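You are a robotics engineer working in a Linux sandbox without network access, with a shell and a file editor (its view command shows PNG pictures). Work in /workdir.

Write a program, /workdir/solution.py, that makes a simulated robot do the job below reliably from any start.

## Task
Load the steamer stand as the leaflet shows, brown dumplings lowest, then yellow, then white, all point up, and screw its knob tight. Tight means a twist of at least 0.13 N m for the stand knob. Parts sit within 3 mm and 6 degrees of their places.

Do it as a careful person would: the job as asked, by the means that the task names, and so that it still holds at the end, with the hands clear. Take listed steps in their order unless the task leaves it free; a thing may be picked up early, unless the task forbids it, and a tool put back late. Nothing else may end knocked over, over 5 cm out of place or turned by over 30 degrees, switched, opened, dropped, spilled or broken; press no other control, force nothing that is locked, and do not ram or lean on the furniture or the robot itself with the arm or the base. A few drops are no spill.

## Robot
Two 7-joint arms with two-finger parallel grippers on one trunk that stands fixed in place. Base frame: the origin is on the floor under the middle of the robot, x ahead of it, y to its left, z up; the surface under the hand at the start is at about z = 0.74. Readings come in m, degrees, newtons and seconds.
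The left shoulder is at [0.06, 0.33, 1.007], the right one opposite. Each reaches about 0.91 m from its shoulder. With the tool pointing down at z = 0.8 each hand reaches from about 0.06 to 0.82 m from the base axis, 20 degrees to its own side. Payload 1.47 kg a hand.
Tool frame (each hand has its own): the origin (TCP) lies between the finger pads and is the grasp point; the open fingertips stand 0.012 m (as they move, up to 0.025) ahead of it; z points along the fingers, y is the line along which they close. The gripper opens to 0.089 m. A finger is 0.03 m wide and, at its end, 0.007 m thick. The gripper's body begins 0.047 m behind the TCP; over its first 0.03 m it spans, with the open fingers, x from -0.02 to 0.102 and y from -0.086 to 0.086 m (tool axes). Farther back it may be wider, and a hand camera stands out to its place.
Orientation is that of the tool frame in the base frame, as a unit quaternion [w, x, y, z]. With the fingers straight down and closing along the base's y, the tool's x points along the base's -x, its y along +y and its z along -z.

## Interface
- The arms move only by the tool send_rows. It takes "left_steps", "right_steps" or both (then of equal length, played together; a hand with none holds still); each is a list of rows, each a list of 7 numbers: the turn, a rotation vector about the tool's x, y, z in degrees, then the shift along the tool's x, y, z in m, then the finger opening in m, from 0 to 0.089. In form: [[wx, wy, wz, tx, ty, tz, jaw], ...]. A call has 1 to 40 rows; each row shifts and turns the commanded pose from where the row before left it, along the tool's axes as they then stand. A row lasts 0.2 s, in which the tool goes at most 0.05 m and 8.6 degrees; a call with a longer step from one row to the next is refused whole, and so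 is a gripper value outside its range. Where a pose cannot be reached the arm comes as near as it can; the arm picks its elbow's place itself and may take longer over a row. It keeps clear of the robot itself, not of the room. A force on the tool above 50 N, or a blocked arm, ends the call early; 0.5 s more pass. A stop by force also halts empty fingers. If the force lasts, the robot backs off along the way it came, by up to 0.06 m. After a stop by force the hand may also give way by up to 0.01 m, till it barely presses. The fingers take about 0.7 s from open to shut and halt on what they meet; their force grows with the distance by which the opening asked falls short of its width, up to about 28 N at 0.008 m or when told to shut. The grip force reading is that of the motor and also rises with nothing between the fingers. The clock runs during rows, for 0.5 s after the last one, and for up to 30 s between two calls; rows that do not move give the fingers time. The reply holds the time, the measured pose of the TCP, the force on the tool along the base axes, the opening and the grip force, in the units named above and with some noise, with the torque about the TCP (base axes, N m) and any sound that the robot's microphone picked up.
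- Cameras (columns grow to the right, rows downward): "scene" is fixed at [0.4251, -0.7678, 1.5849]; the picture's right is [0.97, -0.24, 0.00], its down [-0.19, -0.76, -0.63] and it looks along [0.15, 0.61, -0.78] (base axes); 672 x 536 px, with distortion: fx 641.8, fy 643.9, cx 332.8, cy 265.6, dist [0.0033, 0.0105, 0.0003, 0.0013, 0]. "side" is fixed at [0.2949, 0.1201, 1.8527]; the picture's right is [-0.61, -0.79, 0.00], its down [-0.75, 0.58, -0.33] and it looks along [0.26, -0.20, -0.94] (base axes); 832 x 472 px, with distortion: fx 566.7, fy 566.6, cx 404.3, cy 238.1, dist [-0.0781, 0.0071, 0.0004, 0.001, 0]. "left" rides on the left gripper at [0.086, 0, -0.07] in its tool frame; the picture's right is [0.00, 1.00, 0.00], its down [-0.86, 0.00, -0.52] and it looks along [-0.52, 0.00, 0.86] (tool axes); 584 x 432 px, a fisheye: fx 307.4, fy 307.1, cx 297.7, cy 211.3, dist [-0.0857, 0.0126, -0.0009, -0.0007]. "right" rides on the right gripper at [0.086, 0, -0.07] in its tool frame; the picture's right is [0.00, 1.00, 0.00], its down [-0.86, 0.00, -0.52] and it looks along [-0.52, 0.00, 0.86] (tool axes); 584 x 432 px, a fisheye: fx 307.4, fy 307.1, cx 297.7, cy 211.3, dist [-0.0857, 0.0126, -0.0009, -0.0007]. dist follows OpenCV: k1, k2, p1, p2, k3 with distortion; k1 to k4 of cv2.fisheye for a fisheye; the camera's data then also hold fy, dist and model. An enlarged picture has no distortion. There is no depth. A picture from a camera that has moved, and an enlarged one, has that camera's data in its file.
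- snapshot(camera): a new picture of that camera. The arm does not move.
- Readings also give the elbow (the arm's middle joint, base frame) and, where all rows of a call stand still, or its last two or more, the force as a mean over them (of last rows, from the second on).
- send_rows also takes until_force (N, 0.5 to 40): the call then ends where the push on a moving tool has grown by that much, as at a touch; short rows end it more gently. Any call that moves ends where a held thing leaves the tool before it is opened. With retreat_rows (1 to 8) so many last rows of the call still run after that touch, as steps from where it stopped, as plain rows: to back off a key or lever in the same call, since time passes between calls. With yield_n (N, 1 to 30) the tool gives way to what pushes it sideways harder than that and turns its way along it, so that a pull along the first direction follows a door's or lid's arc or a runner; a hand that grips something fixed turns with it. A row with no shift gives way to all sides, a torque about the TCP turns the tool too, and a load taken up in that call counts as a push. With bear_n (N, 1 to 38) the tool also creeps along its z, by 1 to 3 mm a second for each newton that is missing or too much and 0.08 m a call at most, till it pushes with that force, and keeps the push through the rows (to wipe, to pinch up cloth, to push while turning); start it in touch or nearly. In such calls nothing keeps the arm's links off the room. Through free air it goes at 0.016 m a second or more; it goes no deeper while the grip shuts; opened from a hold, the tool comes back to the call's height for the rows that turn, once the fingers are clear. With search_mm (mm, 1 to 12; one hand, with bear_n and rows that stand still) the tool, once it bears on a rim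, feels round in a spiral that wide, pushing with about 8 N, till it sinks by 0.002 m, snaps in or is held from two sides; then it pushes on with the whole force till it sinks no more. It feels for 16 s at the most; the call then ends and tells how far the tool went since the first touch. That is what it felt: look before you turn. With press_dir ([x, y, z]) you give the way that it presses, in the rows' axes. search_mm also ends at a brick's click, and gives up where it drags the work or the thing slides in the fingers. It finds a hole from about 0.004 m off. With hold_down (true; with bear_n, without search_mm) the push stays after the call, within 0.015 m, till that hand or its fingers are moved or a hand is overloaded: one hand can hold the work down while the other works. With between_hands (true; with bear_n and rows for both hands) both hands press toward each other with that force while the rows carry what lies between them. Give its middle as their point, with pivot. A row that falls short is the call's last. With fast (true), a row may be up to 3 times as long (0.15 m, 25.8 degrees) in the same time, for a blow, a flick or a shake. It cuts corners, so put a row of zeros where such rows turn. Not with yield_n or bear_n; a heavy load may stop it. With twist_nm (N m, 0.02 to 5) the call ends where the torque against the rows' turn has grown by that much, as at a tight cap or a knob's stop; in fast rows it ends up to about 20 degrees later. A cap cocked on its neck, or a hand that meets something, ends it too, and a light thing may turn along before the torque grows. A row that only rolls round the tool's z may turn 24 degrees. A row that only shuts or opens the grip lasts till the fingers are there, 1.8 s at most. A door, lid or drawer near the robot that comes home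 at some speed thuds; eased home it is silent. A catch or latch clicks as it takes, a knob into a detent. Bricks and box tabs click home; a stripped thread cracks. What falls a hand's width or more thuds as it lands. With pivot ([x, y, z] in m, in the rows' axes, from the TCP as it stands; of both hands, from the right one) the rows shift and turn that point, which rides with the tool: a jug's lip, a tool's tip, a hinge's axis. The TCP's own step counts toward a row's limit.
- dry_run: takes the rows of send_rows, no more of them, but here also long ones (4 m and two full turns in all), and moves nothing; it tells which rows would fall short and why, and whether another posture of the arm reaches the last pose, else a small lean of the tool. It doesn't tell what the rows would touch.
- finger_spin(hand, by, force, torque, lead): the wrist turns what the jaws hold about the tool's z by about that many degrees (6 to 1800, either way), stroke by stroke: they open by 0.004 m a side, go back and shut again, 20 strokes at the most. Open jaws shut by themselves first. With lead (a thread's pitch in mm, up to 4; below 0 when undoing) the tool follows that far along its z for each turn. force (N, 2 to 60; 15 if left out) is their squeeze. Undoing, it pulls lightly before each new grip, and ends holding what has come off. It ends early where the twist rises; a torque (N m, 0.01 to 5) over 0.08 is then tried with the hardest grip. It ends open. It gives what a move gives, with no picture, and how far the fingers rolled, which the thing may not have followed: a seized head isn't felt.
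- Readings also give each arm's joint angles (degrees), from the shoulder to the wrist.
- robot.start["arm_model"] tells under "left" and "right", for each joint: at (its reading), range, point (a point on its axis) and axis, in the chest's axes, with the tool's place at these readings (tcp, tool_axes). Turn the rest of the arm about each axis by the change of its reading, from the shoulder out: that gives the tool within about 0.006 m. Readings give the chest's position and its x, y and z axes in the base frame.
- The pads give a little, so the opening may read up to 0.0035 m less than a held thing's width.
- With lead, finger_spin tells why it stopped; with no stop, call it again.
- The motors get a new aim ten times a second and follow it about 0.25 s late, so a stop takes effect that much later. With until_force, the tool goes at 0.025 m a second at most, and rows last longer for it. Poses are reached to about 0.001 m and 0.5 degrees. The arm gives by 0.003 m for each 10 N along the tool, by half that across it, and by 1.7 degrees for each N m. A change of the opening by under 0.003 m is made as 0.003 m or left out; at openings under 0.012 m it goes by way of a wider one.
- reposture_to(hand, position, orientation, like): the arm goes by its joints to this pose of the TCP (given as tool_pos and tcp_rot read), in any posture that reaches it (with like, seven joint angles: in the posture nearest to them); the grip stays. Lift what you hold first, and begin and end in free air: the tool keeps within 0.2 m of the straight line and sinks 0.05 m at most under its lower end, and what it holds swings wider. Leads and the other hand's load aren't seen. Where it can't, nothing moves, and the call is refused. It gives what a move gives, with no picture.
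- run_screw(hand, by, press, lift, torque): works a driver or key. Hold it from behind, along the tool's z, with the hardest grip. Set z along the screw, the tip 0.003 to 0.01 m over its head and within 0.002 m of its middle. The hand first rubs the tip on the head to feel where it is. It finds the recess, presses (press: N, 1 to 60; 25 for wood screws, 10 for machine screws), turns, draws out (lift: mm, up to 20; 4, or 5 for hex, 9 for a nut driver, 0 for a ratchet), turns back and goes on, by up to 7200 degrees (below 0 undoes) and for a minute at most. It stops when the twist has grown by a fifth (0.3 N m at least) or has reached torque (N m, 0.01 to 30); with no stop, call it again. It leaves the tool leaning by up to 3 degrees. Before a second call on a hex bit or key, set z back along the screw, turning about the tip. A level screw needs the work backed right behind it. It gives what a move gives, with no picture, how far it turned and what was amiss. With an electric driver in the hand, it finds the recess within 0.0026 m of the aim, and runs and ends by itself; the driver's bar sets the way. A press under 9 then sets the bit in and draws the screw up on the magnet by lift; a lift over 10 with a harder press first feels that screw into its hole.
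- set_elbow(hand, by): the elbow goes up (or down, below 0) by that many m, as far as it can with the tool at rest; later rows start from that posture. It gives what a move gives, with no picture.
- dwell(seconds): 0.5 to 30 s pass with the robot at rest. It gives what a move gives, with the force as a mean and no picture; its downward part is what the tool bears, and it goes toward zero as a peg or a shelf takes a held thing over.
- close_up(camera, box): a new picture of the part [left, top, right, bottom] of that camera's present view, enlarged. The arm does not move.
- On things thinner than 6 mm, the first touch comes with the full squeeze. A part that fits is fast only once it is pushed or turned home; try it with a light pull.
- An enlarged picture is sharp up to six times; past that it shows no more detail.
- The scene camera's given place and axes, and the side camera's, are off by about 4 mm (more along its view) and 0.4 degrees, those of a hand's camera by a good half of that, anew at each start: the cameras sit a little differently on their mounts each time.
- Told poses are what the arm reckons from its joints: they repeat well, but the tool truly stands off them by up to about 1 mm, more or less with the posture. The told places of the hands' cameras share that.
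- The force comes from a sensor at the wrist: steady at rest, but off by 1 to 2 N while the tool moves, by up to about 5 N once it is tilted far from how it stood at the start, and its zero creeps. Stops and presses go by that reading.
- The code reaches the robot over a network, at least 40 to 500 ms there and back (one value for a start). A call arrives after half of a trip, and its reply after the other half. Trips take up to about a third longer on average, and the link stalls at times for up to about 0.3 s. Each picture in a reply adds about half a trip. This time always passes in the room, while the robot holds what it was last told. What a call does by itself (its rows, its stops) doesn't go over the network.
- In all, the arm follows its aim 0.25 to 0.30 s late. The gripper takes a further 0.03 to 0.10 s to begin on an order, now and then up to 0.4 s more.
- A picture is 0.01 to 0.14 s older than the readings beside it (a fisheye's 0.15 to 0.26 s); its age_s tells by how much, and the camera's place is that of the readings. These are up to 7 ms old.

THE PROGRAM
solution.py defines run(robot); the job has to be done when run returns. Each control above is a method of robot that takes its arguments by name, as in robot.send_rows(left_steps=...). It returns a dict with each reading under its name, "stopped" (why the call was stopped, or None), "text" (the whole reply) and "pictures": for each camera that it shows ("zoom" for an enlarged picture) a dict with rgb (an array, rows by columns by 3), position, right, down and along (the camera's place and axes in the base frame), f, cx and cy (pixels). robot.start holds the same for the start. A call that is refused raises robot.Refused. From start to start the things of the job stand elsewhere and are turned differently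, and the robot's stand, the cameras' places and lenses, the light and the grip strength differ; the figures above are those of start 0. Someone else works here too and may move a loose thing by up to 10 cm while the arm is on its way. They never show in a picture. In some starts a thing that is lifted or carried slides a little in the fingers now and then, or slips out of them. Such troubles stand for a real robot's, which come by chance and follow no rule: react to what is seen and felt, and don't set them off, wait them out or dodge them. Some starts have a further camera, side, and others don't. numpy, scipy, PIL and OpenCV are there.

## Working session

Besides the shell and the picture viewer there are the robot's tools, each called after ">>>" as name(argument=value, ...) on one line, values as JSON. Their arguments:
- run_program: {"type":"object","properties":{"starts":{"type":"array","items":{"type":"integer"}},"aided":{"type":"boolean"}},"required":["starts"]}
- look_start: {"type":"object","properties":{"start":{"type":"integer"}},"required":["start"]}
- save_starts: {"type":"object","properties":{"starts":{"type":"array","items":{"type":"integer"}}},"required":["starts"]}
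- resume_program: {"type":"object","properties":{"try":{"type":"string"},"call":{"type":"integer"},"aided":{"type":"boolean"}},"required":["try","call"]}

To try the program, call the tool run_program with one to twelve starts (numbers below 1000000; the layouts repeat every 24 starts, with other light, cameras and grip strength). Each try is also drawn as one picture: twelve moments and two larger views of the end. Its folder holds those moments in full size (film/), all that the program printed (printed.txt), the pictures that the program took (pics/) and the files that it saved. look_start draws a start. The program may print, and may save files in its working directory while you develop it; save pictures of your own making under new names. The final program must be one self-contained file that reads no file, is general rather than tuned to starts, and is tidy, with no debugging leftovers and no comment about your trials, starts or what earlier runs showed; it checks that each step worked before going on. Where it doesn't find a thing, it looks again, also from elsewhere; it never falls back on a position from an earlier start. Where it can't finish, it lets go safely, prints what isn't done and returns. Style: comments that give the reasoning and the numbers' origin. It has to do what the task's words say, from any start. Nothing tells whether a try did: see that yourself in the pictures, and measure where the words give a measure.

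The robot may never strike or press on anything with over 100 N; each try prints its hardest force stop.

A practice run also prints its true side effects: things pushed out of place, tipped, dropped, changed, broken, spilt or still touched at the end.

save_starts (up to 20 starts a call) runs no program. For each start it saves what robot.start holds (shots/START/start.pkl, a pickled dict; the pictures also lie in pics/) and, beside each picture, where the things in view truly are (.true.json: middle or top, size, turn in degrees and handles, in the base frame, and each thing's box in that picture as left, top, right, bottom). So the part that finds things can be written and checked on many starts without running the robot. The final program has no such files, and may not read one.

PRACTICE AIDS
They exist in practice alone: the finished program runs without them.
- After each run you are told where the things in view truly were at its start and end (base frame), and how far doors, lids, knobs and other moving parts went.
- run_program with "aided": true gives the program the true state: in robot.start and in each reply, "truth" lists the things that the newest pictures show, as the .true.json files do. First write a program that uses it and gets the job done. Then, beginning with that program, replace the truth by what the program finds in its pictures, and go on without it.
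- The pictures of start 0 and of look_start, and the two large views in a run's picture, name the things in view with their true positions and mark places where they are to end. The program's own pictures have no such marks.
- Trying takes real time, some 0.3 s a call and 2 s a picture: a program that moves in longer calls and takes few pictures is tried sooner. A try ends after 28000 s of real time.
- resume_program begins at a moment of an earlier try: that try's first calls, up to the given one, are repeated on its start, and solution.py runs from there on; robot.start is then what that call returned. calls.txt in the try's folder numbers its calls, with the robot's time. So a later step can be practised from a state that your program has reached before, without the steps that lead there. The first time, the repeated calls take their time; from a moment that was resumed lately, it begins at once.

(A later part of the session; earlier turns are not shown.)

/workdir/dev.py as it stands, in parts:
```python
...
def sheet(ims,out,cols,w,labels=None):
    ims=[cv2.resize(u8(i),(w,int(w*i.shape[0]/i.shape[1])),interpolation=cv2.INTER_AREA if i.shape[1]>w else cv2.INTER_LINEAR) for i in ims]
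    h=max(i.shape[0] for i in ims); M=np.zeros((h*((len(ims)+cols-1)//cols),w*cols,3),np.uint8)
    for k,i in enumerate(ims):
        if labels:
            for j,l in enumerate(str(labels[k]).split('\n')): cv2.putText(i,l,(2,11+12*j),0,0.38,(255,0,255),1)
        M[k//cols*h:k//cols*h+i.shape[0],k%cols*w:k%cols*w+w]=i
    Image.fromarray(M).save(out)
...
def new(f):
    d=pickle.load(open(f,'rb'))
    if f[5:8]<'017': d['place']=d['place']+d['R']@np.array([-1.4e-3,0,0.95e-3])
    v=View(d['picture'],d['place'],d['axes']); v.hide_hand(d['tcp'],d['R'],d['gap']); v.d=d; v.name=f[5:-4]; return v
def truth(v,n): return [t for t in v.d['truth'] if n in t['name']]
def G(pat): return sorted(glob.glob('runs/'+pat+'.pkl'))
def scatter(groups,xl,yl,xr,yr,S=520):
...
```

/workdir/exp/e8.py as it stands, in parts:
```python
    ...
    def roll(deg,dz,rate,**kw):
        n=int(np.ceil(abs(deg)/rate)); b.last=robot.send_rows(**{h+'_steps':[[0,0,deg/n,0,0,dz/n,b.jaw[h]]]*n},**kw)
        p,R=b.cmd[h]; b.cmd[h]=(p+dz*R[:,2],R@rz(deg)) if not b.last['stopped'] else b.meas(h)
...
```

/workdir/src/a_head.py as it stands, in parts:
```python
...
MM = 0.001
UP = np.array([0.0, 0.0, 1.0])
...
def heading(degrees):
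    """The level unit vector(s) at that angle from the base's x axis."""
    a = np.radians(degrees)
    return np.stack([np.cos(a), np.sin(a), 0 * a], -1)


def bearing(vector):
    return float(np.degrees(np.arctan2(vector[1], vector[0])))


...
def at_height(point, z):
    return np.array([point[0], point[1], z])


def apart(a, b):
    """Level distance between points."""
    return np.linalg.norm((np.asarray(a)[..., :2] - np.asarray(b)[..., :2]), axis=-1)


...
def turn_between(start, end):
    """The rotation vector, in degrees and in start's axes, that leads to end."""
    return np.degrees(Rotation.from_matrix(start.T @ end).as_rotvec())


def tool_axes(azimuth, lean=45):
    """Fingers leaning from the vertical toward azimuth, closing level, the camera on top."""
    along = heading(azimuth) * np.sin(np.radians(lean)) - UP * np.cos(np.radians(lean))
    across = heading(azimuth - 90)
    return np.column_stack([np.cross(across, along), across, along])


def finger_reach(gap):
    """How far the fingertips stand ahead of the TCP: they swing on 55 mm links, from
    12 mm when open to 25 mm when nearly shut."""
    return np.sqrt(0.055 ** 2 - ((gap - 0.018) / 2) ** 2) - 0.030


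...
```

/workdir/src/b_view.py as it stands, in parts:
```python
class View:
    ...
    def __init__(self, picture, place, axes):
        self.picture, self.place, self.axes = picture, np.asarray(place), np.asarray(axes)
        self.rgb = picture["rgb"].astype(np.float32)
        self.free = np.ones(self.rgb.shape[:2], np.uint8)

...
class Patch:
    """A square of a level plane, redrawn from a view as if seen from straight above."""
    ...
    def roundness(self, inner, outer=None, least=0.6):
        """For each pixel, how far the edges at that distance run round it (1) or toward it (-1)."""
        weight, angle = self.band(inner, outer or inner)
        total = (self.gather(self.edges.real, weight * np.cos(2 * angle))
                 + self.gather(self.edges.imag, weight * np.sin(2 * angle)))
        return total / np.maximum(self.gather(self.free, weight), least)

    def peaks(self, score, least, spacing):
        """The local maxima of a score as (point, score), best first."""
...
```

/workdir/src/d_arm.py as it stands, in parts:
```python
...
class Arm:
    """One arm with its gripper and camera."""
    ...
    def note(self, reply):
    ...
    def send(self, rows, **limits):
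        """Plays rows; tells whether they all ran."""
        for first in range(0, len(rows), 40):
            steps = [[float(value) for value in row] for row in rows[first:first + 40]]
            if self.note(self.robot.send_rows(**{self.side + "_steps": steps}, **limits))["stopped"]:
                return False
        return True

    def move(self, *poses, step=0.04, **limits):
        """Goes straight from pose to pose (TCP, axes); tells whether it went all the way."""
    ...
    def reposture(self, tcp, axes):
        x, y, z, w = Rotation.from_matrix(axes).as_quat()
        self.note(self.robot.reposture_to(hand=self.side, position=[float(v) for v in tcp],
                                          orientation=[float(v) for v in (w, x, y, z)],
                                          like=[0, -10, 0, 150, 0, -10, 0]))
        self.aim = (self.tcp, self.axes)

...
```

View /workdir/m2.png

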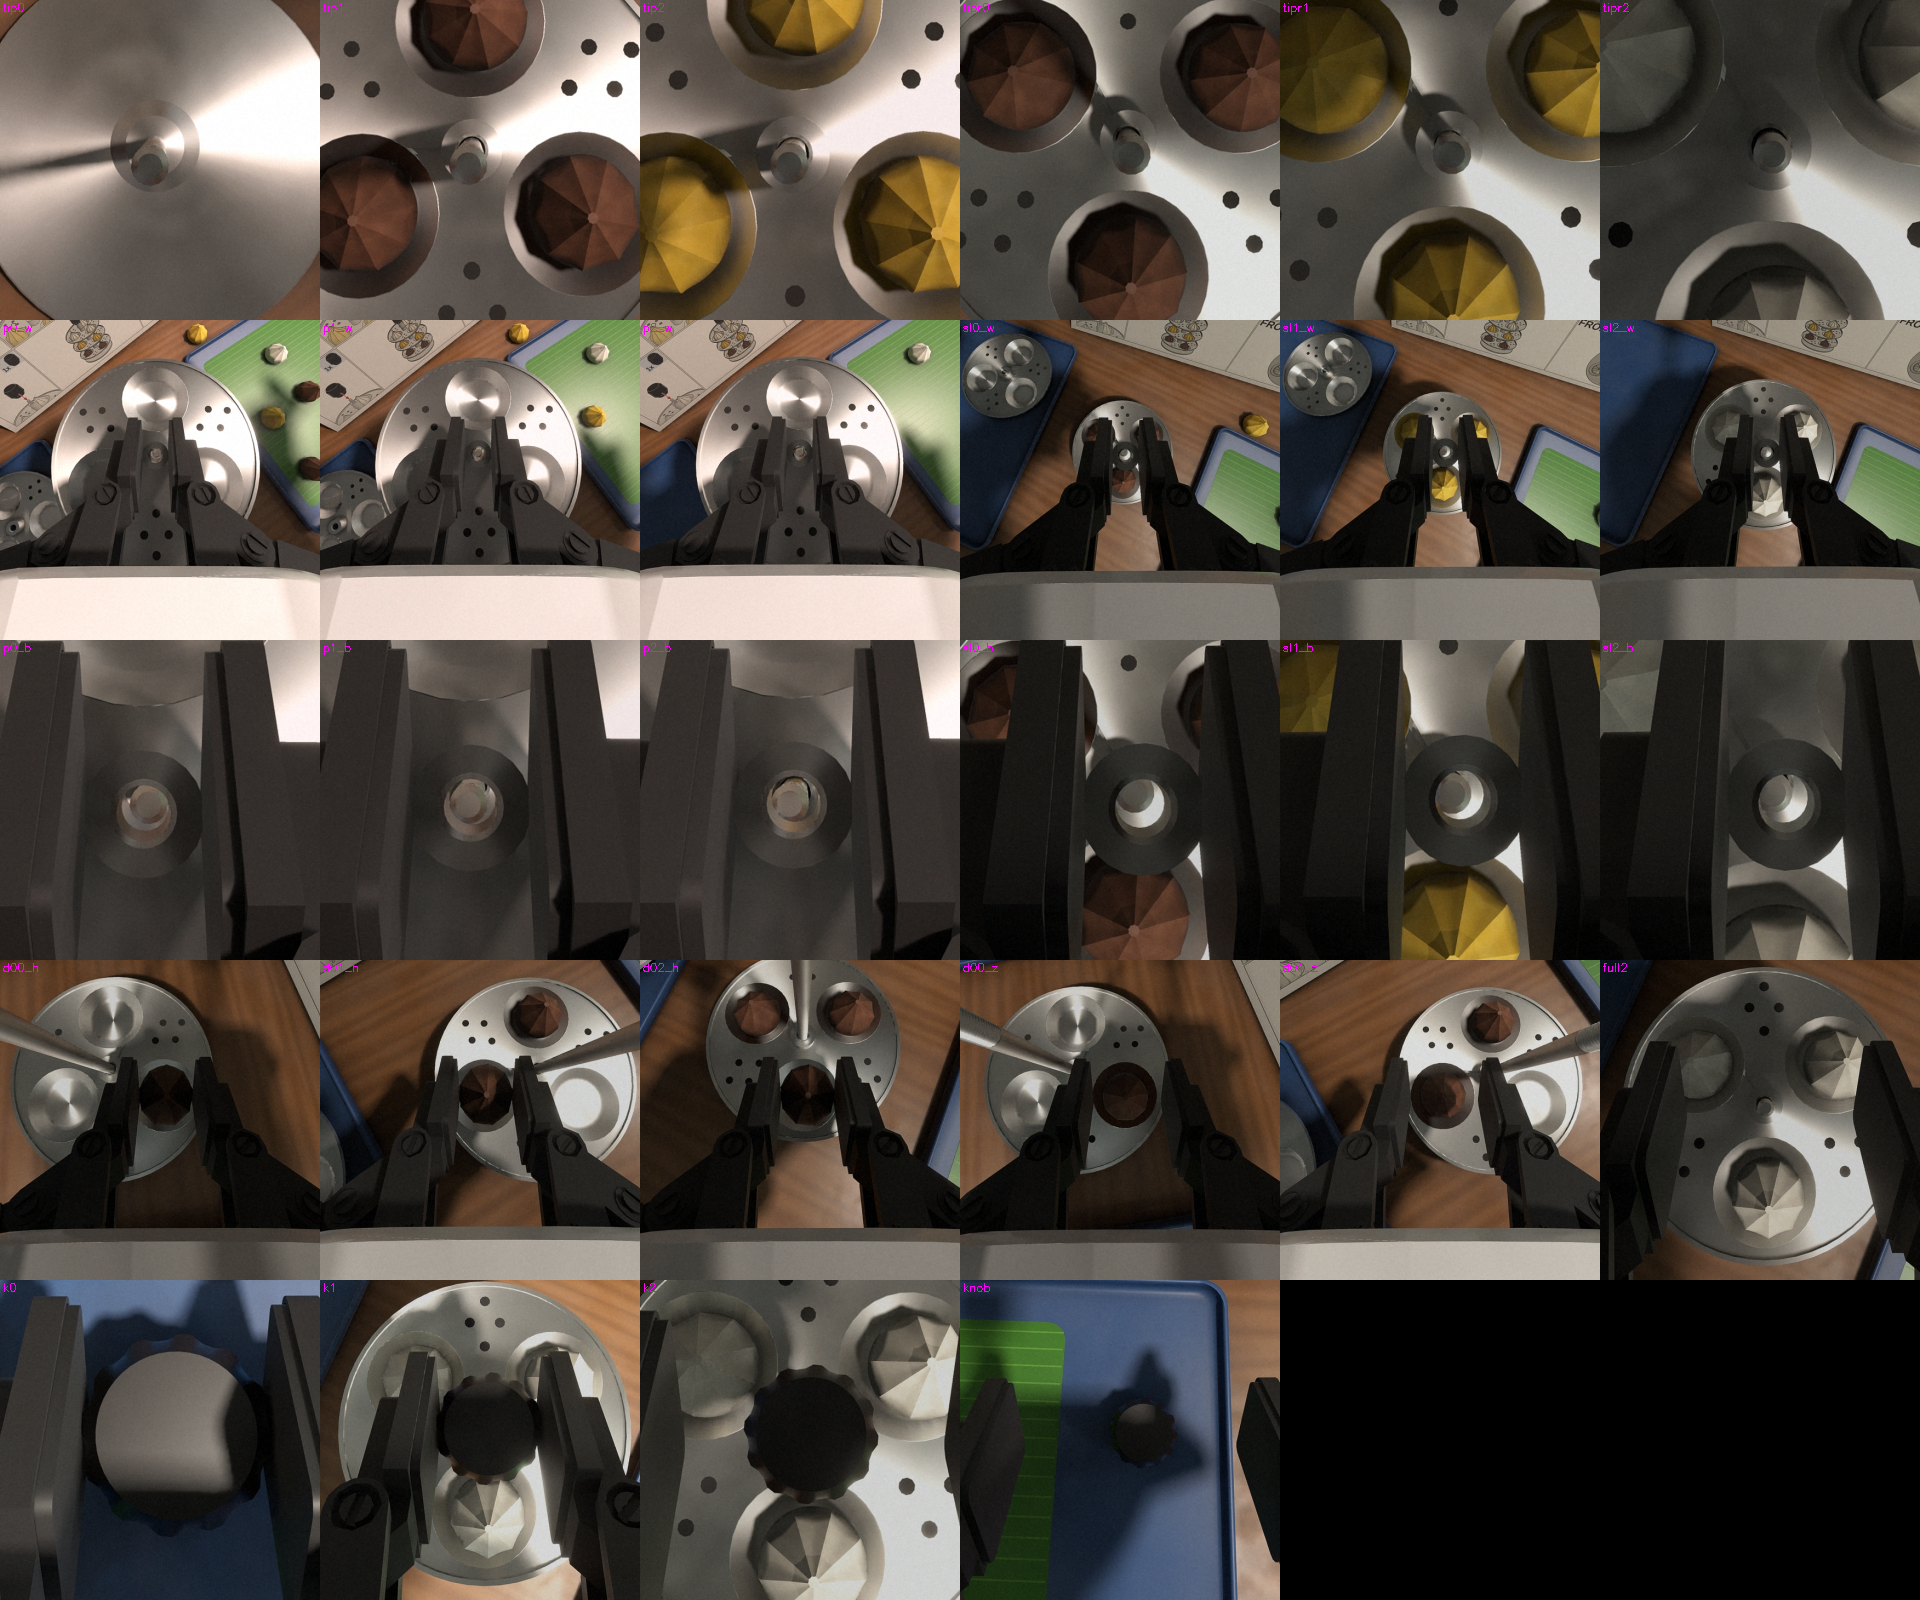

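```bash
cd /workdir && cat > t8.py <<'E'
from dev import *
# accuracy of simple roundness peaks in hover views
def best(p,S,near,within):
    S=np.where(apart(p.points,near)<within,S,-1); pk=p.peaks(S,-.5,within*2); return pk[0]
for f in G('01[56]*/v01[4-7]*'):
    v=new(f); P=v.d['point']; T=[t for t in truth(v,'dumpling') if apart(t['centre'],P)<.01]
    if not T: continue
    c=np.array(T[0]['centre'])
    p=Patch(v,at_height(P,c[2]-.003),.035,2500)
    a,sa=best(p,p.roundness(.0153,.0163),P,.012)
    q=Patch(v,at_height(P,c[2]+.014),.035,2500)
    b,sb=best(q,-q.roundness(.003,.009),P,.012)
    rs=[best(p,p.roundness(r*MM),P,.012)[1] for r in np.arange(14.5,17.6,.5)]
    print(v.name,np.round((a-c)[:2]*1e3,1),round(sa,2),'tip-out',np.round((b-a)[:2]*1e3,1),round(sb,2),np.round(rs,2))
E
python3 t8.py
```

```text
015_start4/v014_brown [ 0.9 -0.2] 0.68 tip-out [-0.1 -0.2] 0.18 [0.47 0.65 0.81 0.71 0.46 0.43 0.39]
015_start4/v015_brown [1.  0.1] 0.62 tip-out [-0.6 -0.1] 0.16 [0.41 0.6  0.77 0.62 0.4  0.38 0.36]
015_start4/v016_yellow [ 0.7 -0.4] 0.79 tip-out [ 0.5 -0.3] 0.23 [0.55 0.79 0.92 0.83 0.54 0.47 0.41]
015_start4/v017_white [ 0.8 -0.1] 0.9 tip-out [ 0.4 -0.3] 0.29 [0.58 0.83 0.94 0.93 0.61 0.45 0.43]
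016_start0/v014_brown [0.7 0.7] 0.25 tip-out [-0.2 -0.3] 0.11 [0.24 0.28 0.31 0.3  0.25 0.24 0.22]
016_start0/v015_brown [1.1 0.2] 0.43 tip-out [-1.4 -0.2] 0.12 [0.38 0.46 0.57 0.43 0.41 0.4  0.36]
016_start0/v016_yellow [0.8 0.4] 0.69 tip-out [-0.4  0.3] 0.18 [0.45 0.71 0.86 0.71 0.45 0.38 0.35]
016_start0/v017_white [0.8 0.5] 0.82 tip-out [ 1.2 -0.1] 0.2 [0.59 0.8  0.92 0.87 0.52 0.49 0.44]
016_start26/v014_brown [-0.1  0.9] 0.32 tip-out [-0.3 -0.1] 0.18 [0.26 0.31 0.38 0.4  0.33 0.3  0.25]
016_start26/v015_brown [-0.2  1.2] 0.67 tip-out [0.2 0. ] 0.17 [0.37 0.49 0.72 0.75 0.5  0.45 0.4 ]
016_start26/v016_yellow [-0.   0.9] 0.88 tip-out [-0.8 -0.4] 0.21 [0.56 0.78 0.92 0.92 0.6  0.52 0.49]
016_start26/v017_white [-0.2 -0.1] 0.91 tip-out [-0.2 -0.3] 0.32 [0.56 0.8  0.93 0.94 0.69 0.5  0.47]
016_start3/v014_brown [0.2 0.2] 0.3 tip-out [ -2.8 -11.7] 0.19 [0.29 0.36 0.41 0.32 0.31 0.28 0.26]
016_start3/v015_brown [-1.1  0.8] 0.6 tip-out [0.6 0. ] 0.16 [0.39 0.58 0.73 0.61 0.39 0.34 0.33]
016_start3/v016_yellow [-0.8 -1.2] 0.82 tip-out [ 0.4 -0.1] 0.29 [0.69 0.86 0.93 0.84 0.62 0.56 0.49]
016_start3/v017_white [ 0.1 -0.5] 0.87 tip-out [-0.8 -0.3] 0.23 [0.6  0.83 0.94 0.91 0.54 0.47 0.44]
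016_start32/v014_brown [0.8 0.4] 0.28 tip-out [-7.9 -9.8] 0.11 [0.31 0.36 0.35 0.32 0.31 0.26 0.23]
016_start32/v015_brown [1.2 0.2] 0.68 tip-out [-0.4 -0.9] 0.1 [0.45 0.67 0.82 0.68 0.51 0.45 0.4 ]
016_start32/v016_yellow [0.6 0. ] 0.83 tip-out [-0.2 -0.8] 0.13 [0.62 0.85 0.93 0.86 0.51 0.44 0.39]
016_start32/v017_white [0.8 0.2] 0.88 tip-out [-1.2 -0.1] 0.19 [0.68 0.88 0.95 0.92 0.54 0.46 0.41]
016_start33/v015_brown [ 0.3 -0.1] 0.72 tip-out [-11.   5.] 0.13 [0.49 0.73 0.84 0.73 0.46 0.41 0.39]
016_start33/v016_yellow [1.2 0.5] 0.78 tip-out [ 0.9 -0.6] 0.17 [0.65 0.87 0.93 0.8  0.52 0.5  0.45]
016_start33/v017_white [ 0.9 -1.2] 0.89 tip-out [-0.9 -0.8] 0.17 [0.66 0.86 0.94 0.92 0.61 0.54 0.52]
016_start35/v014_brown [ 2.8 -0.9] 0.44 tip-out [-0.5  0.4] 0.2 [0.3  0.35 0.45 0.59 0.4  0.39 0.37]
016_start35/v015_brown [0.2 0.7] 0.7 tip-out [-0.6  0.1] 0.19 [0.43 0.62 0.8  0.74 0.53 0.46 0.42]
016_start35/v016_yellow [ 2.2 -1. ] 0.85 tip-out [-0.6 -0.1] 0.29 [0.5  0.58 0.82 0.92 0.8  0.55 0.48]
016_start35/v017_white [ 0.4 -0.1] 0.89 tip-out [-0.8  0.1] 0.33 [0.63 0.84 0.93 0.93 0.64 0.56 0.52]
016_start37/v014_brown [0. 0.] 0.58 tip-out [-0.8  0. ] 0.11 [0.44 0.62 0.76 0.55 0.46 0.44 0.41]
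016_start37/v015_brown [ 1.  -0.3] 0.58 tip-out [-0.6 -0.1] 0.14 [0.45 0.65 0.77 0.55 0.48 0.41 0.37]
016_start37/v016_yellow [-0.2 -0.4] 0.7 tip-out [ 0.2 -0.1] 0.25 [0.59 0.83 0.9  0.68 0.48 0.42 0.37]
016_start37/v017_white [ 0.  -0.3] 0.83 tip-out [ 0.3 -0. ] 0.34 [0.65 0.87 0.94 0.87 0.57 0.48 0.46]
016_start38/v015_brown [0.5 0.6] 0.59 tip-out [-1.  -0.2] 0.2 [0.49 0.58 0.7  0.6  0.52 0.48 0.42]
016_start38/v016_yellow [0.3 0.3] 0.84 tip-out [-1.5  1.6] 0.23 [0.68 0.83 0.91 0.86 0.6  0.59 0.54]
016_start38/v017_white [0.6 1.3] 0.89 tip-out [ 0.2 -0.5] 0.27 [0.57 0.83 0.93 0.92 0.6  0.46 0.43]
016_start5/v014_brown [ 0.9 -0.9] 0.67 tip-out [-12.2   3.6] 0.14 [0.5  0.73 0.82 0.67 0.41 0.38 0.37]
016_start5/v015_brown [0.1 0.2] 0.65 tip-out [-0.1 -0.5] 0.11 [0.44 0.64 0.78 0.66 0.43 0.38 0.38]
016_start5/v016_yellow [ 0.1 -0.4] 0.82 tip-out [ 0.7 -0.4] 0.15 [0.61 0.84 0.93 0.86 0.51 0.45 0.39]
016_start5/v017_white [ 0.4 -0. ] 0.85 tip-out [-11.3   4. ] 0.13 [0.73 0.9  0.95 0.9  0.59 0.52 0.46]
016_start6/v014_brown [0.4 0.6] 0.69 tip-out [-0.4 11.3] 0.07 [0.49 0.72 0.83 0.69 0.44 0.4  0.37]
016_start6/v015_brown [0.8 0.6] 0.7 tip-out [-10.7   5.5] 0.1 [0.47 0.7  0.83 0.69 0.5  0.43 0.41]
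016_start6/v016_yellow [-0.1  0.1] 0.8 tip-out [ 0.1 -0.8] 0.13 [0.62 0.86 0.93 0.82 0.52 0.46 0.39]
016_start6/v017_white [0.1 1. ] 0.87 tip-out [ -4.2 -12.1] 0.11 [0.69 0.88 0.94 0.91 0.59 0.52 0.45]
```

```bash
cd /workdir && cat > t9.py <<'E'
from dev import *
def best(p,S,near,within):
    S=np.where(apart(p.points,near)<within,S,-1); pk=p.peaks(S,-.5,within*2); return pk[0]
for f in G('01[56]*/v011*'):
    out=[]
    v=new(f); c=np.array(truth(v,'stand')[0]['centre'])
    for g in (f,f.replace('011_stand','012_stand2')):
        v=new(g)
        p=Patch(v,at_height(c,.744),.08,1500)
        rs=[best(p,p.roundness(r*MM),c,.012) for r in np.arange(58.5,61.6,.5)]
        a,sa=rs[3]; out+=[np.round((a-c)[:2]*1e3,1),np.round([r[1] for r in rs],2)]
    v=new(f.replace('011_stand','013_tip'))
    p=Patch(v,at_height(c,.899),.012,8000)
    S=p.roundness(.002)+p.roundness(.003); a,s=best(p,S,c,.005)
    out+=['tip',np.round((a-c)[:2]*1e3,1),round(s/2,2),[round(best(p,p.roundness(r*MM),a,.0004)[1],2) for r in (1.6,1.8,2,2.2,2.6,2.8,3,3.2)]]
    print(v.name[:11],*out)
E
python3 t9.py | sed 's/np.float32//g'
```

```text
015_start4/ [0.7 0. ] [0.74 0.89 0.93 0.92 0.83 0.76 0.65] [0.6 0.8] [0.71 0.87 0.92 0.89 0.8  0.7  0.63] tip [-0. -0.] 0.62 [(0.4), (0.46), (0.55), (0.28), (0.52), (0.62), (0.68), (0.41)]
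016_start0/ [ 0.2 -1.2] [0.67 0.86 0.92 0.91 0.82 0.77 0.64] [-0.1 -1. ] [0.66 0.83 0.89 0.87 0.78 0.69 0.6 ] tip [ 0.2 -0.5] 0.53 [(0.36), (0.43), (0.49), (0.27), (0.24), (0.37), (0.58), (0.39)]
016_start26 [-0.4 -1.2] [0.67 0.85 0.91 0.9  0.83 0.72 0.61] [ 0.1 -0.7] [0.61 0.82 0.89 0.87 0.78 0.67 0.55] tip [ 0.9 -0.7] 0.63 [(0.38), (0.45), (0.5), (0.29), (0.43), (0.67), (0.76), (0.38)]
016_start3/ [0.  0.4] [0.84 0.92 0.93 0.89 0.79 0.68 0.55] [-1.9 -0.5] [0.76 0.89 0.92 0.9  0.8  0.68 0.58] tip [ 1.  -0.3] 0.64 [(0.33), (0.44), (0.5), (0.3), (0.47), (0.65), (0.77), (0.39)]
016_start32 [0.9 0.1] [0.78 0.91 0.95 0.93 0.83 0.73 0.63] [0.6 0.3] [0.75 0.9  0.93 0.89 0.78 0.69 0.6 ] tip [0.1 0.2] 0.65 [(0.39), (0.45), (0.53), (0.28), (0.47), (0.68), (0.76), (0.47)]
016_start33 [-0.3 -0.8] [0.75 0.91 0.94 0.93 0.83 0.73 0.61] [ 0.1 -0.6] [0.73 0.89 0.93 0.92 0.82 0.68 0.6 ] tip [-0.2 -1.1] 0.61 [(0.29), (0.38), (0.5), (0.28), (0.45), (0.62), (0.71), (0.57)]
016_start35 [ 1.4 -0.3] [0.67 0.86 0.92 0.91 0.83 0.76 0.66] [ 1.5 -1.2] [0.52 0.78 0.88 0.9  0.85 0.74 0.64] tip [ 0.8 -0.6] 0.62 [(0.43), (0.46), (0.52), (0.31), (0.47), (0.64), (0.72), (0.38)]
016_start37 [1.9 2.4] [0.66 0.85 0.92 0.91 0.84 0.77 0.66] [0.2 1.1] [0.79 0.9  0.92 0.87 0.78 0.69 0.6 ] tip [1.  0.3] 0.64 [(0.36), (0.43), (0.51), (0.3), (0.4), (0.54), (0.77), (0.47)]
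016_start38 [ 0.5 -1. ] [0.62 0.83 0.91 0.91 0.83 0.77 0.65] [ 0.5 -1. ] [0.54 0.78 0.89 0.9  0.83 0.75 0.66] tip [ 0. -2.] 0.6 [(0.33), (0.39), (0.53), (0.32), (0.35), (0.43), (0.67), (0.48)]
016_start5/ [ 0.1 -1.9] [0.85 0.95 0.97 0.94 0.84 0.71 0.59] [ 0.3 -2. ] [0.72 0.9  0.95 0.93 0.84 0.69 0.59] tip [ 0.4 -1.2] 0.65 [(0.33), (0.42), (0.57), (0.31), (0.47), (0.62), (0.73), (0.43)]
016_start6/ [-0.7 -0.3] [0.84 0.94 0.95 0.92 0.81 0.72 0.61] [-1.5 -0.5] [0.88 0.94 0.93 0.85 0.74 0.62 0.53] tip [-0.5 -0.9] 0.62 [(0.32), (0.39), (0.53), (0.28), (0.42), (0.66), (0.73), (0.49)]
```

```bash
cd /workdir && cat > t8.py <<'E'
from dev import *
for f in G('016_start3[57]/v*'):
    v=new(f); d=v.d; pic=d['picture']
    print(v.name,np.round(d['R'].T@(pic['position']-d['tcp'])*1e3,2),np.round(d['mount']*1e3,2),pic.get('age_s'),np.round(d['tcp'],3),d['read'][d['side']+'_joint angles'],d['read']['stopped'])
print(pic.keys(),pic['position'],pic['right'],pic['rgb'].shape)
E
python3 t8.py; cat runs/016_start35/printed.txt | head
```

```text
016_start35/v001_survey [ 85.82   0.01 -70.23] [ 85.03   0.29 -67.5 ] 0.197 [ 0.451 -0.36   1.009] [-0.9, -37.8, -4.3, 154.7, -0.1, 33.2, -5.3] None
016_start35/v002_survey [ 85.86   0.22 -70.14] [ 85.03   0.29 -67.5 ] 0.2 [ 0.45  -0.12   1.008] [-0.3, -27.4, 32.0, 143.0, -2.2, 34.8, 33.1] None
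016_start35/v003_survey [ 86.11   0.32 -70.18] [ 85.03   0.29 -67.5 ] 0.204 [ 0.661 -0.12   1.009] [-9.8, 15.3, 34.8, 103.9, -32.0, 39.0, 42.7] None
016_start35/v004_survey [ 85.86   0.43 -70.56] [ 85.03   0.29 -67.5 ] 0.208 [ 0.66  -0.36   1.009] [-32.3, 5.7, 29.8, 116.0, -2.5, 29.0, -1.5] None
016_start35/v005_survey [ 85.39   0.19 -70.29] [ 89.53   1.35 -74.01] 0.177 [0.45  0.361 1.001] [-1.6, -37.5, -3.7, 156.0, 0.0, 31.4, -5.2] None
016_start35/v006_survey [ 85.22  -0.03 -70.3 ] [ 89.53   1.35 -74.01] 0.191 [0.448 0.121 1.   ] [-1.0, -27.5, 33.0, 144.4, -2.1, 33.2, 33.4] None
016_start35/v007_survey [ 85.24  -0.09 -70.74] [ 89.53   1.35 -74.01] 0.178 [0.66  0.121 1.   ] [-11.0, 15.8, 35.6, 105.0, -32.9, 37.7, 43.2] None
016_start35/v008_survey [ 85.16  -0.2  -69.97] [ 89.53   1.35 -74.01] 0.165 [0.659 0.361 1.001] [-34.5, 6.4, 31.9, 116.7, -2.7, 28.0, -1.9] None
016_start35/v009_plate [ 84.76   0.06 -70.51] [ 89.53   1.35 -74.01] 0.193 [0.588 0.326 0.858] [10.8, 13.6, -11.8, 148.4, -5.4, -26.9, 6.0] None
016_start35/v010_plate [ 85.19  -0.7  -70.68] [ 89.53   1.35 -74.01] 0.178 [0.751 0.418 0.857] [-7.8, 35.0, -1.3, 110.4, -10.1, -10.3, 9.3] None
016_start35/v011_stand [ 85.1    0.36 -70.42] [ 89.53   1.35 -74.01] 0.18 [0.674 0.071 0.963] [14.4, 18.2, 6.8, 116.2, -17.0, 0.7, 14.1] None
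016_start35/v012_stand2 [ 84.88   0.25 -70.48] [ 89.53   1.35 -74.01] 0.192 [0.674 0.071 0.946] [16.4, 20.0, 4.3, 116.8, -18.1, -1.8, 15.4] None
016_start35/v013_tip [ 84.8    0.29 -70.57] [ 89.53   1.35 -74.01] 0.172 [0.674 0.071 0.946] [16.4, 20.0, 4.3, 116.8, -18.1, -1.8, 15.4] None
016_start35/v014_brown [ 85.19   0.09 -69.49] [ 85.03   0.29 -67.5 ] 0.193 [ 0.83  -0.239  0.826] [-2.5, 52.3, 6.5, 83.2, -44.9, -0.4, 37.8] None
016_start35/v015_brown [ 85.12   0.61 -69.86] [ 85.03   0.29 -67.5 ] 0.194 [ 0.618 -0.16   0.822] [-17.1, 28.4, 30.2, 116.5, -142.5, 8.1, 128.1] None
016_start35/v016_yellow [ 85.72  -0.01 -70.1 ] [ 85.03   0.29 -67.5 ] 0.199 [ 0.824 -0.173  0.824] [0.1, 53.8, 9.6, 80.8, -49.8, 1.5, 40.1] None
016_start35/v017_white [ 86.19   0.24 -70.09] [ 85.03   0.29 -67.5 ] 0.194 [ 0.726 -0.261  0.822] [21.3, 40.1, -27.4, 110.1, -50.8, -21.4, 56.8] None
016_start35/v018_sleeve [ 85.94   0.76 -70.23] [ 85.03   0.29 -67.5 ] 0.188 [ 0.512 -0.315  0.823] [-94.7, 52.8, 70.3, 148.1, -52.1, 4.9, -33.1] None
016_start37/v001_survey [ 86.3    0.11 -70.27] [ 84.39   2.72 -68.43] 0.232 [ 0.451 -0.358  1.008] [-0.6, -37.8, -4.2, 154.8, -0.5, 32.9, -4.5] None
016_start37/v002_survey [ 85.86  -0.2  -69.93] [ 84.39   2.72 -68.43] 0.213 [ 0.452 -0.117  1.01 ] [-0.1, -26.8, 31.8, 142.3, -2.6, 34.9, 34.1] None
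016_start37/v003_survey [ 86.54   1.01 -70.17] [ 84.39   2.72 -68.43] 0.214 [ 0.662 -0.117  1.009] [-8.8, 15.5, 33.8, 103.5, -31.2, 38.9, 42.4] None
016_start37/v004_survey [ 85.92   1.13 -69.42] [ 84.39   2.72 -68.43] 0.219 [ 0.661 -0.357  1.01 ] [-31.0, 5.9, 28.8, 115.7, -2.6, 29.2, -1.2] None
016_start37/v005_survey [ 85.67   0.16 -70.47] [ 88.11   1.2  -70.51] 0.249 [0.449 0.361 1.005] [-0.8, -38.0, -4.6, 155.5, -0.9, 32.5, -4.8] None
016_start37/v006_survey [ 85.14  -0.03 -70.39] [ 88.11   1.2  -70.51] 0.228 [0.45  0.121 1.005] [-0.1, -27.3, 31.8, 143.7, -2.7, 34.0, 33.9] None
016_start37/v007_survey [ 85.33   0.11 -70.84] [ 88.11   1.2  -70.51] 0.249 [0.66  0.122 1.004] [-9.5, 15.2, 34.0, 104.7, -31.9, 38.0, 42.6] None
016_start37/v008_survey [ 85.07  -1.12 -70.52] [ 88.11   1.2  -70.51] 0.22 [0.658 0.361 1.004] [-32.0, 5.7, 29.3, 116.7, -1.9, 28.3, -2.3] None
016_start37/v009_plate [ 85.29   0.21 -70.78] [ 88.11   1.2  -70.51] 0.241 [0.519 0.296 0.858] [45.0, 6.6, -42.9, 161.7, -8.2, -32.0, 8.6] None
016_start37/v010_plate [ 84.7    0.65 -70.57] [ 88.11   1.2  -70.51] 0.225 [0.687 0.364 0.858] [6.0, 26.6, -15.1, 125.5, -26.0, -18.3, 26.6] None
016_start37/v011_stand [ 85.63   0.76 -70.35] [ 88.11   1.2  -70.51] 0.24 [0.604 0.012 0.963] [5.3, 13.5, 20.9, 122.4, -39.2, 0.4, 32.7] None
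016_start37/v012_stand2 [ 84.84   0.05 -70.58] [ 88.11   1.2  -70.51] 0.233 [0.603 0.012 0.946] [11.6, 15.1, 13.3, 122.3, -44.7, -2.2, 38.2] None
016_start37/v013_tip [ 84.84   0.28 -70.57] [ 88.11   1.2  -70.51] 0.227 [0.603 0.012 0.946] [11.6, 15.1, 13.3, 122.3, -44.7, -2.2, 38.2] None
016_start37/v014_brown [ 86.16   0.27 -69.82] [ 84.39   2.72 -68.43] 0.213 [ 0.698 -0.291  0.824] [23.8, 36.9, -31.5, 118.7, -43.6, -24.9, 50.1] None
016_start37/v015_brown [ 85.81  -0.02 -69.97] [ 84.39   2.72 -68.43] 0.245 [ 0.579 -0.202  0.822] [19.1, 21.7, -6.3, 146.0, -3.7, -32.8, 4.3] None
016_start37/v016_yellow [ 86.22   0.16 -69.9 ] [ 84.39   2.72 -68.43] 0.213 [ 0.867 -0.307  0.822] [2.5, 57.6, -0.7, 75.1, 4.7, 2.4, -3.9] None
016_start37/v017_white [ 86.08   0.26 -70.18] [ 84.39   2.72 -68.43] 0.218 [ 0.672 -0.186  0.822] [13.4, 31.3, 0.0, 126.1, 0.7, -22.3, -0.3] None
016_start37/v018_sleeve [ 85.99   0.38 -69.71] [ 84.39   2.72 -68.43] 0.223 [ 0.475 -0.358  0.823] [-35.7, 1.1, 19.9, 150.1, 88.5, 36.5, -136.6] None
dict_keys(['position', 'right', 'down', 'along', 'f', 'cx', 'cy', 'age_s', 'rgb']) [ 0.4838 -0.3504  0.9328] [ 0.6681 -0.744  -0.0022] (584, 584, 3)
```

```bash
cd /workdir && python3 - <<'E'
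s=open('dev.py').read()
s=s.replace("""    if f[5:8]<'017': d['place']=d['place']+d['R']@np.array([-1.4e-3,0,0.95e-3])
""","""    if f[5:8]<'017':
        t=d['picture']['position']-d['R']@np.array([.086,0,-.07])
        d['place']=d['place']+d['R']@np.array([-1.4e-3,0,0.95e-3])+t-d['tcp']; d['tcp']=t
""")
open('dev.py','w').write(s)
E
cat > t8.py <<'E'
from dev import *
import time
def best(p,S,near,within):
    S=np.where(apart(p.points,near)<within,S,-1); pk=p.peaks(S,-.5,within*2); return pk[0]
def find_tip(view,near,within):
    step=0.4*MM
    patch=Patch(view,near,within+.011,1/step*2)
    grey=np.log(cv2.GaussianBlur(patch.rgb.mean(2),(0,0),.8)+10)
    n=int(within/step); off=np.stack(np.meshgrid(np.arange(-n,n+1),np.arange(-n,n+1)),-1).reshape(-1,1,2)*step
    rays=heading(np.arange(0,360,5))[:,:2]
    prof=np.mean([cv2.remap(grey,np.float32((off+r*MM*rays)*patch.scale+patch.half),None,cv2.INTER_LINEAR) for r in np.arange(2.5,10,.5)],0)
    d=prof-np.roll(prof,1,1)
    S=np.sqrt((d**2).sum(1)); k=S.argmax()
    return near+np.r_[off[k,0],0],S[k],S[k]/np.median(S),S.reshape(2*n+1,-1)
ims=[];E=[]
for f in G('01[56]*/v01[4-7]*'):
    v=new(f); P=v.d['point']; T=[t for t in truth(v,'dumpling') if apart(t['centre'],P)<.01]
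    if not T: continue
    c=np.array(T[0]['centre'])
    p=Patch(v,at_height(P,c[2]-.003),.035,2500)
    a,sa=best(p,p.roundness(.0153,.0158),P,.012)
    t=time.time();b,sb,q,S=find_tip(v,at_height(a,c[2]+.0155),.008); ims.append(S)
    E.append(np.r_[(a-c)[:2]*1e3,(b-a)[:2]*1e3])
    print(v.name,np.round((a-c)[:2]*1e3,1),round(sa,2),'tip-out',np.round((b-a)[:2]*1e3,1),round(sb,2),round(q,2),round(time.time()-t,2))
print(np.mean(E,0),np.std(E,0))
sheet(ims,'m1.png',11,120)
E
python3 t8.py
```

```text
015_start4/v014_brown [ 0.2 -0.2] 0.77 tip-out [0. 0.] 0.4 2.14 0.05
015_start4/v015_brown [ 0.2 -0.3] 0.73 tip-out [0. 0.] 0.44 2.14 0.04
015_start4/v016_yellow [ 0.1 -0.4] 0.89 tip-out [-0.4  0. ] 0.41 1.82 0.05
015_start4/v017_white [-0.  -0.1] 0.94 tip-out [ 8. -8.] 0.53 2.0 0.04
016_start0/v014_brown [ 0.1 -0.2] 0.28 tip-out [-0.4  0.4] 0.53 2.05 0.04
016_start0/v015_brown [ 0.4 -0.2] 0.53 tip-out [0. 0.] 0.51 1.6 0.04
016_start0/v016_yellow [ 0.4 -0.2] 0.82 tip-out [-0.4  0. ] 0.43 1.8 0.04
016_start0/v017_white [-0.1 -0.1] 0.9 tip-out [-8. -8.] 0.54 1.73 0.05
016_start26/v014_brown [-0.6  0. ] 0.35 tip-out [0. 0.] 0.54 2.22 0.05
016_start26/v015_brown [-0.9  0.8] 0.71 tip-out [ 0.  -0.4] 0.46 2.15 0.04
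016_start26/v016_yellow [-0.5  0.3] 0.91 tip-out [0. 0.] 0.4 1.76 0.03
016_start26/v017_white [-0.6 -1. ] 0.92 tip-out [-8. -8.] 0.46 1.8 0.03
016_start3/v014_brown [0.4 0.1] 0.38 tip-out [ 0.4 -0.4] 0.38 1.94 0.03
016_start3/v015_brown [-1.   0.5] 0.7 tip-out [0. 0.] 0.44 2.11 0.04
016_start3/v016_yellow [-1.  -0.3] 0.91 tip-out [0. 0.] 0.55 1.85 0.04
016_start3/v017_white [-0.3 -0.1] 0.93 tip-out [-8. -8.] 0.53 1.96 0.04
016_start32/v014_brown [-0.  -0.8] 0.33 tip-out [-8. -8.] 0.28 2.06 0.05
016_start32/v015_brown [-0.1 -0.1] 0.78 tip-out [-0.4  0. ] 0.3 1.81 0.04
016_start32/v016_yellow [ 0.  -0.5] 0.92 tip-out [-8. -8.] 0.32 1.86 0.05
016_start32/v017_white [ 0.  -0.4] 0.94 tip-out [-8. -8.] 0.48 2.22 0.03
016_start33/v015_brown [-0.1 -1.1] 0.82 tip-out [-0.4  0. ] 0.31 1.99 0.04
016_start33/v016_yellow [ 0.4 -0. ] 0.91 tip-out [-8. -8.] 0.34 1.75 0.04
016_start33/v017_white [ 0.3 -1.8] 0.93 tip-out [ 8. -8.] 0.46 2.17 0.03
016_start35/v014_brown [ 2.6 -1.1] 0.44 tip-out [0.  0.4] 0.47 2.3 0.04
016_start35/v015_brown [-0.1 -0. ] 0.79 tip-out [-0.4  0. ] 0.41 2.05 0.04
016_start35/v016_yellow [ 2.  -1.1] 0.82 tip-out [-0.8  0. ] 0.38 1.73 0.05
016_start35/v017_white [ 0.5 -0.3] 0.93 tip-out [-8. -8.] 0.52 1.96 0.04
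016_start37/v014_brown [ 0.3 -0.3] 0.72 tip-out [0. 0.] 0.36 1.85 0.04
016_start37/v015_brown [ 0.8 -0.4] 0.72 tip-out [0.  0.4] 0.44 2.07 0.03
016_start37/v016_yellow [ 0.1 -0.5] 0.86 tip-out [-0.4  0. ] 0.45 1.9 0.03
016_start37/v017_white [ 0.  -0.6] 0.93 tip-out [-8. -8.] 0.55 1.98 0.04
016_start38/v015_brown [-0.6  1.7] 0.67 tip-out [-0.4  0. ] 0.42 1.58 0.04
016_start38/v016_yellow [0.1 0.7] 0.9 tip-out [ 8. -8.] 0.41 1.36 0.04
016_start38/v017_white [0.2 1.3] 0.93 tip-out [-8. -8.] 0.51 1.84 0.04
016_start5/v014_brown [-0.4 -1.2] 0.8 tip-out [0.  0.4] 0.26 1.63 0.04
016_start5/v015_brown [-0.8 -0.4] 0.75 tip-out [-0.4  0.4] 0.31 2.0 0.04
016_start5/v016_yellow [-1.1 -0.2] 0.91 tip-out [0. 0.] 0.3 1.68 0.04
016_start5/v017_white [-0.3 -0.1] 0.94 tip-out [-8.  8.] 0.36 1.89 0.04
016_start6/v014_brown [0.  0.8] 0.81 tip-out [0.  0.4] 0.21 1.51 0.04
016_start6/v015_brown [0.4 0.4] 0.81 tip-out [-0.4  0. ] 0.29 1.88 0.04
016_start6/v016_yellow [-0.  -0.6] 0.92 tip-out [ 8.  -7.2] 0.29 1.78 0.04
016_start6/v017_white [-0.8  1.5] 0.94 tip-out [-8.  8.] 0.36 2.07 0.04
[ 0.0005 -0.159  -1.6286 -2.2286] [0.6878 0.702  4.6675 4.3767]
```

```bash
cd /workdir && cat > t7.py <<'E'
from dev import *
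ims=[];lab=[]
for f in G('016_start35/v01[4-7]*')+G('016_start35/v00[34]*'):
    v=new(f); ims.append(v.rgb); lab.append(v.name); r=v.d['read']; print(v.name,r['right_wrist_force'],r['right_wrist_torque'],r['time_s'],[(t['name'],t['centre'],t['size'],t['tilt']) for t in v.d['truth'] if apart(t['centre'],v.d['point'])<.02 or 'leaf' in t['name']])
sheet(ims,'m2.png',3,500,lab)
E
python3 t7.py; cat runs/016_start35/calls.txt | tail -22
```

```text
016_start35/v014_brown [0.7, -0.2, 0.6] [0.02, 0.12, 0.02] 42.2 [('brown dumpling', [0.836, -0.239, 0.755], [0.032, 0.032, 0.031], 0)]
016_start35/v015_brown [0.6, -0.7, 0.4] [0.07, 0.1, 0.1] 46.2 [('brown dumpling', [0.624, -0.159, 0.759], [0.032, 0.032, 0.031], 0)]
016_start35/v016_yellow [0.8, -0.1, 1.0] [0.0, 0.16, 0.02] 50.2 [('yellow dumpling', [0.83, -0.172, 0.755], [0.032, 0.032, 0.031], 0)]
016_start35/v017_white [0.5, -0.3, 0.4] [0.04, 0.09, 0.03] 54.1 [('white dumpling', [0.733, -0.259, 0.759], [0.032, 0.032, 0.031], 0)]
016_start35/v003_survey [0.3, -0.3, 0.1] [0.05, 0.05, 0.03] 12.7 []
016_start35/v004_survey [0.3, -0.3, -0.2] [0.04, 0.02, 0.02] 14.8 []
20 25.8 s send_rows
21 28.2 s send_rows
22 28.2 s close_up
23 31.3 s send_rows
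24 31.3 s close_up
25 34.7 s send_rows
26 34.8 s close_up
27 36.0 s send_rows
28 36.0 s close_up
29 36.1 s close_up
30 38.8 s send_rows
31 42.2 s send_rows
32 42.2 s close_up
33 46.2 s send_rows
34 46.3 s close_up
35 50.2 s send_rows
36 50.3 s close_up
37 54.1 s send_rows
38 54.2 s close_up
39 58.4 s send_rows
40 58.5 s close_up
41 60.9 s send_rows
```

View /workdir/m2.png

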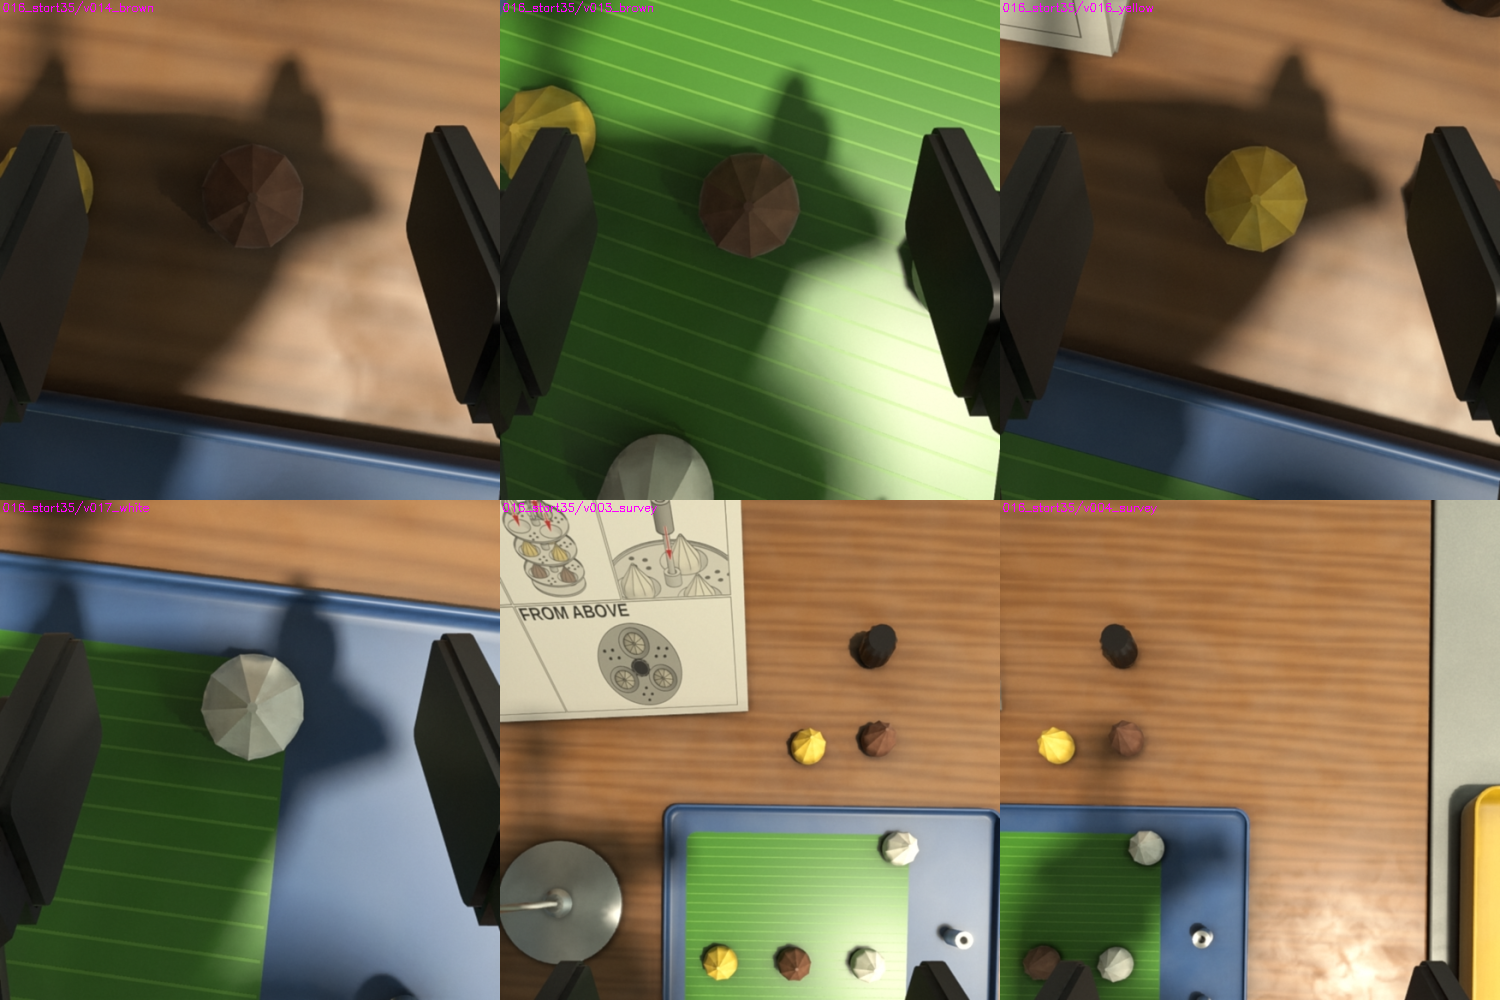

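```bash
cd /workdir && cat > exp/s1.py <<'E'
OPEN=0.089
def pose_for(G,az,gap,lean=45):
    R=tool_axes(az,lean); return np.array(G)-R@[-0.015,0,finger_reach(gap)],R
def run(robot):
    a=Arm(robot,'right'); a.reposture([.5,-.33,1.02],tool_axes(0,30))
    def err(p,R): return ' '.join('%.1f'%v for v in (a.tcp-p)*1e3)+'/%.1f'%np.linalg.norm(turn_between(R,a.axes))
    cmd=[a.aim]
    def go(*poses,step=.04):
        a.aim=cmd[0]; a.move(*poses,step=step); cmd[0]=poses[-1]
    for P,da,mode in (((.836,-.239),0,'d'),((.624,-.159),0,'d'),((.83,-.172),0,'r'),((.52,-.31),45,'r'),((.66,-.1),-55,'r'),((.62,-.03),55,'d')):
        P=np.array([*P,.93]); p,R=pose_for(P,bearing(P-a.shoulder)+da,.03)
        for poses,st in ((((at_height(a.tcp,1.05),a.aim[1]),(at_height(p,1.05),R),(p,R)),.04),(((p-.01*UP,R),),.005),(((p-.01*UP+[.001,-.001,0],R),),.005)):
            go(*poses,step=st); out=[err(*poses[-1])]; j=[a.joints[4]]
            for k in range(4):
                if mode=='d': a.note(robot.dwell(seconds=.5))
                else: a.send([[0,0,0,0,0,0,a.jaw]])
                out.append(err(*poses[-1])); j.append(a.joints[4])
            print(mode,' | '.join(out),j)
E
cat src/a_head.py src/b_view.py src/d_arm.py exp/s1.py > solution.py
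```

```text
(no output)
```

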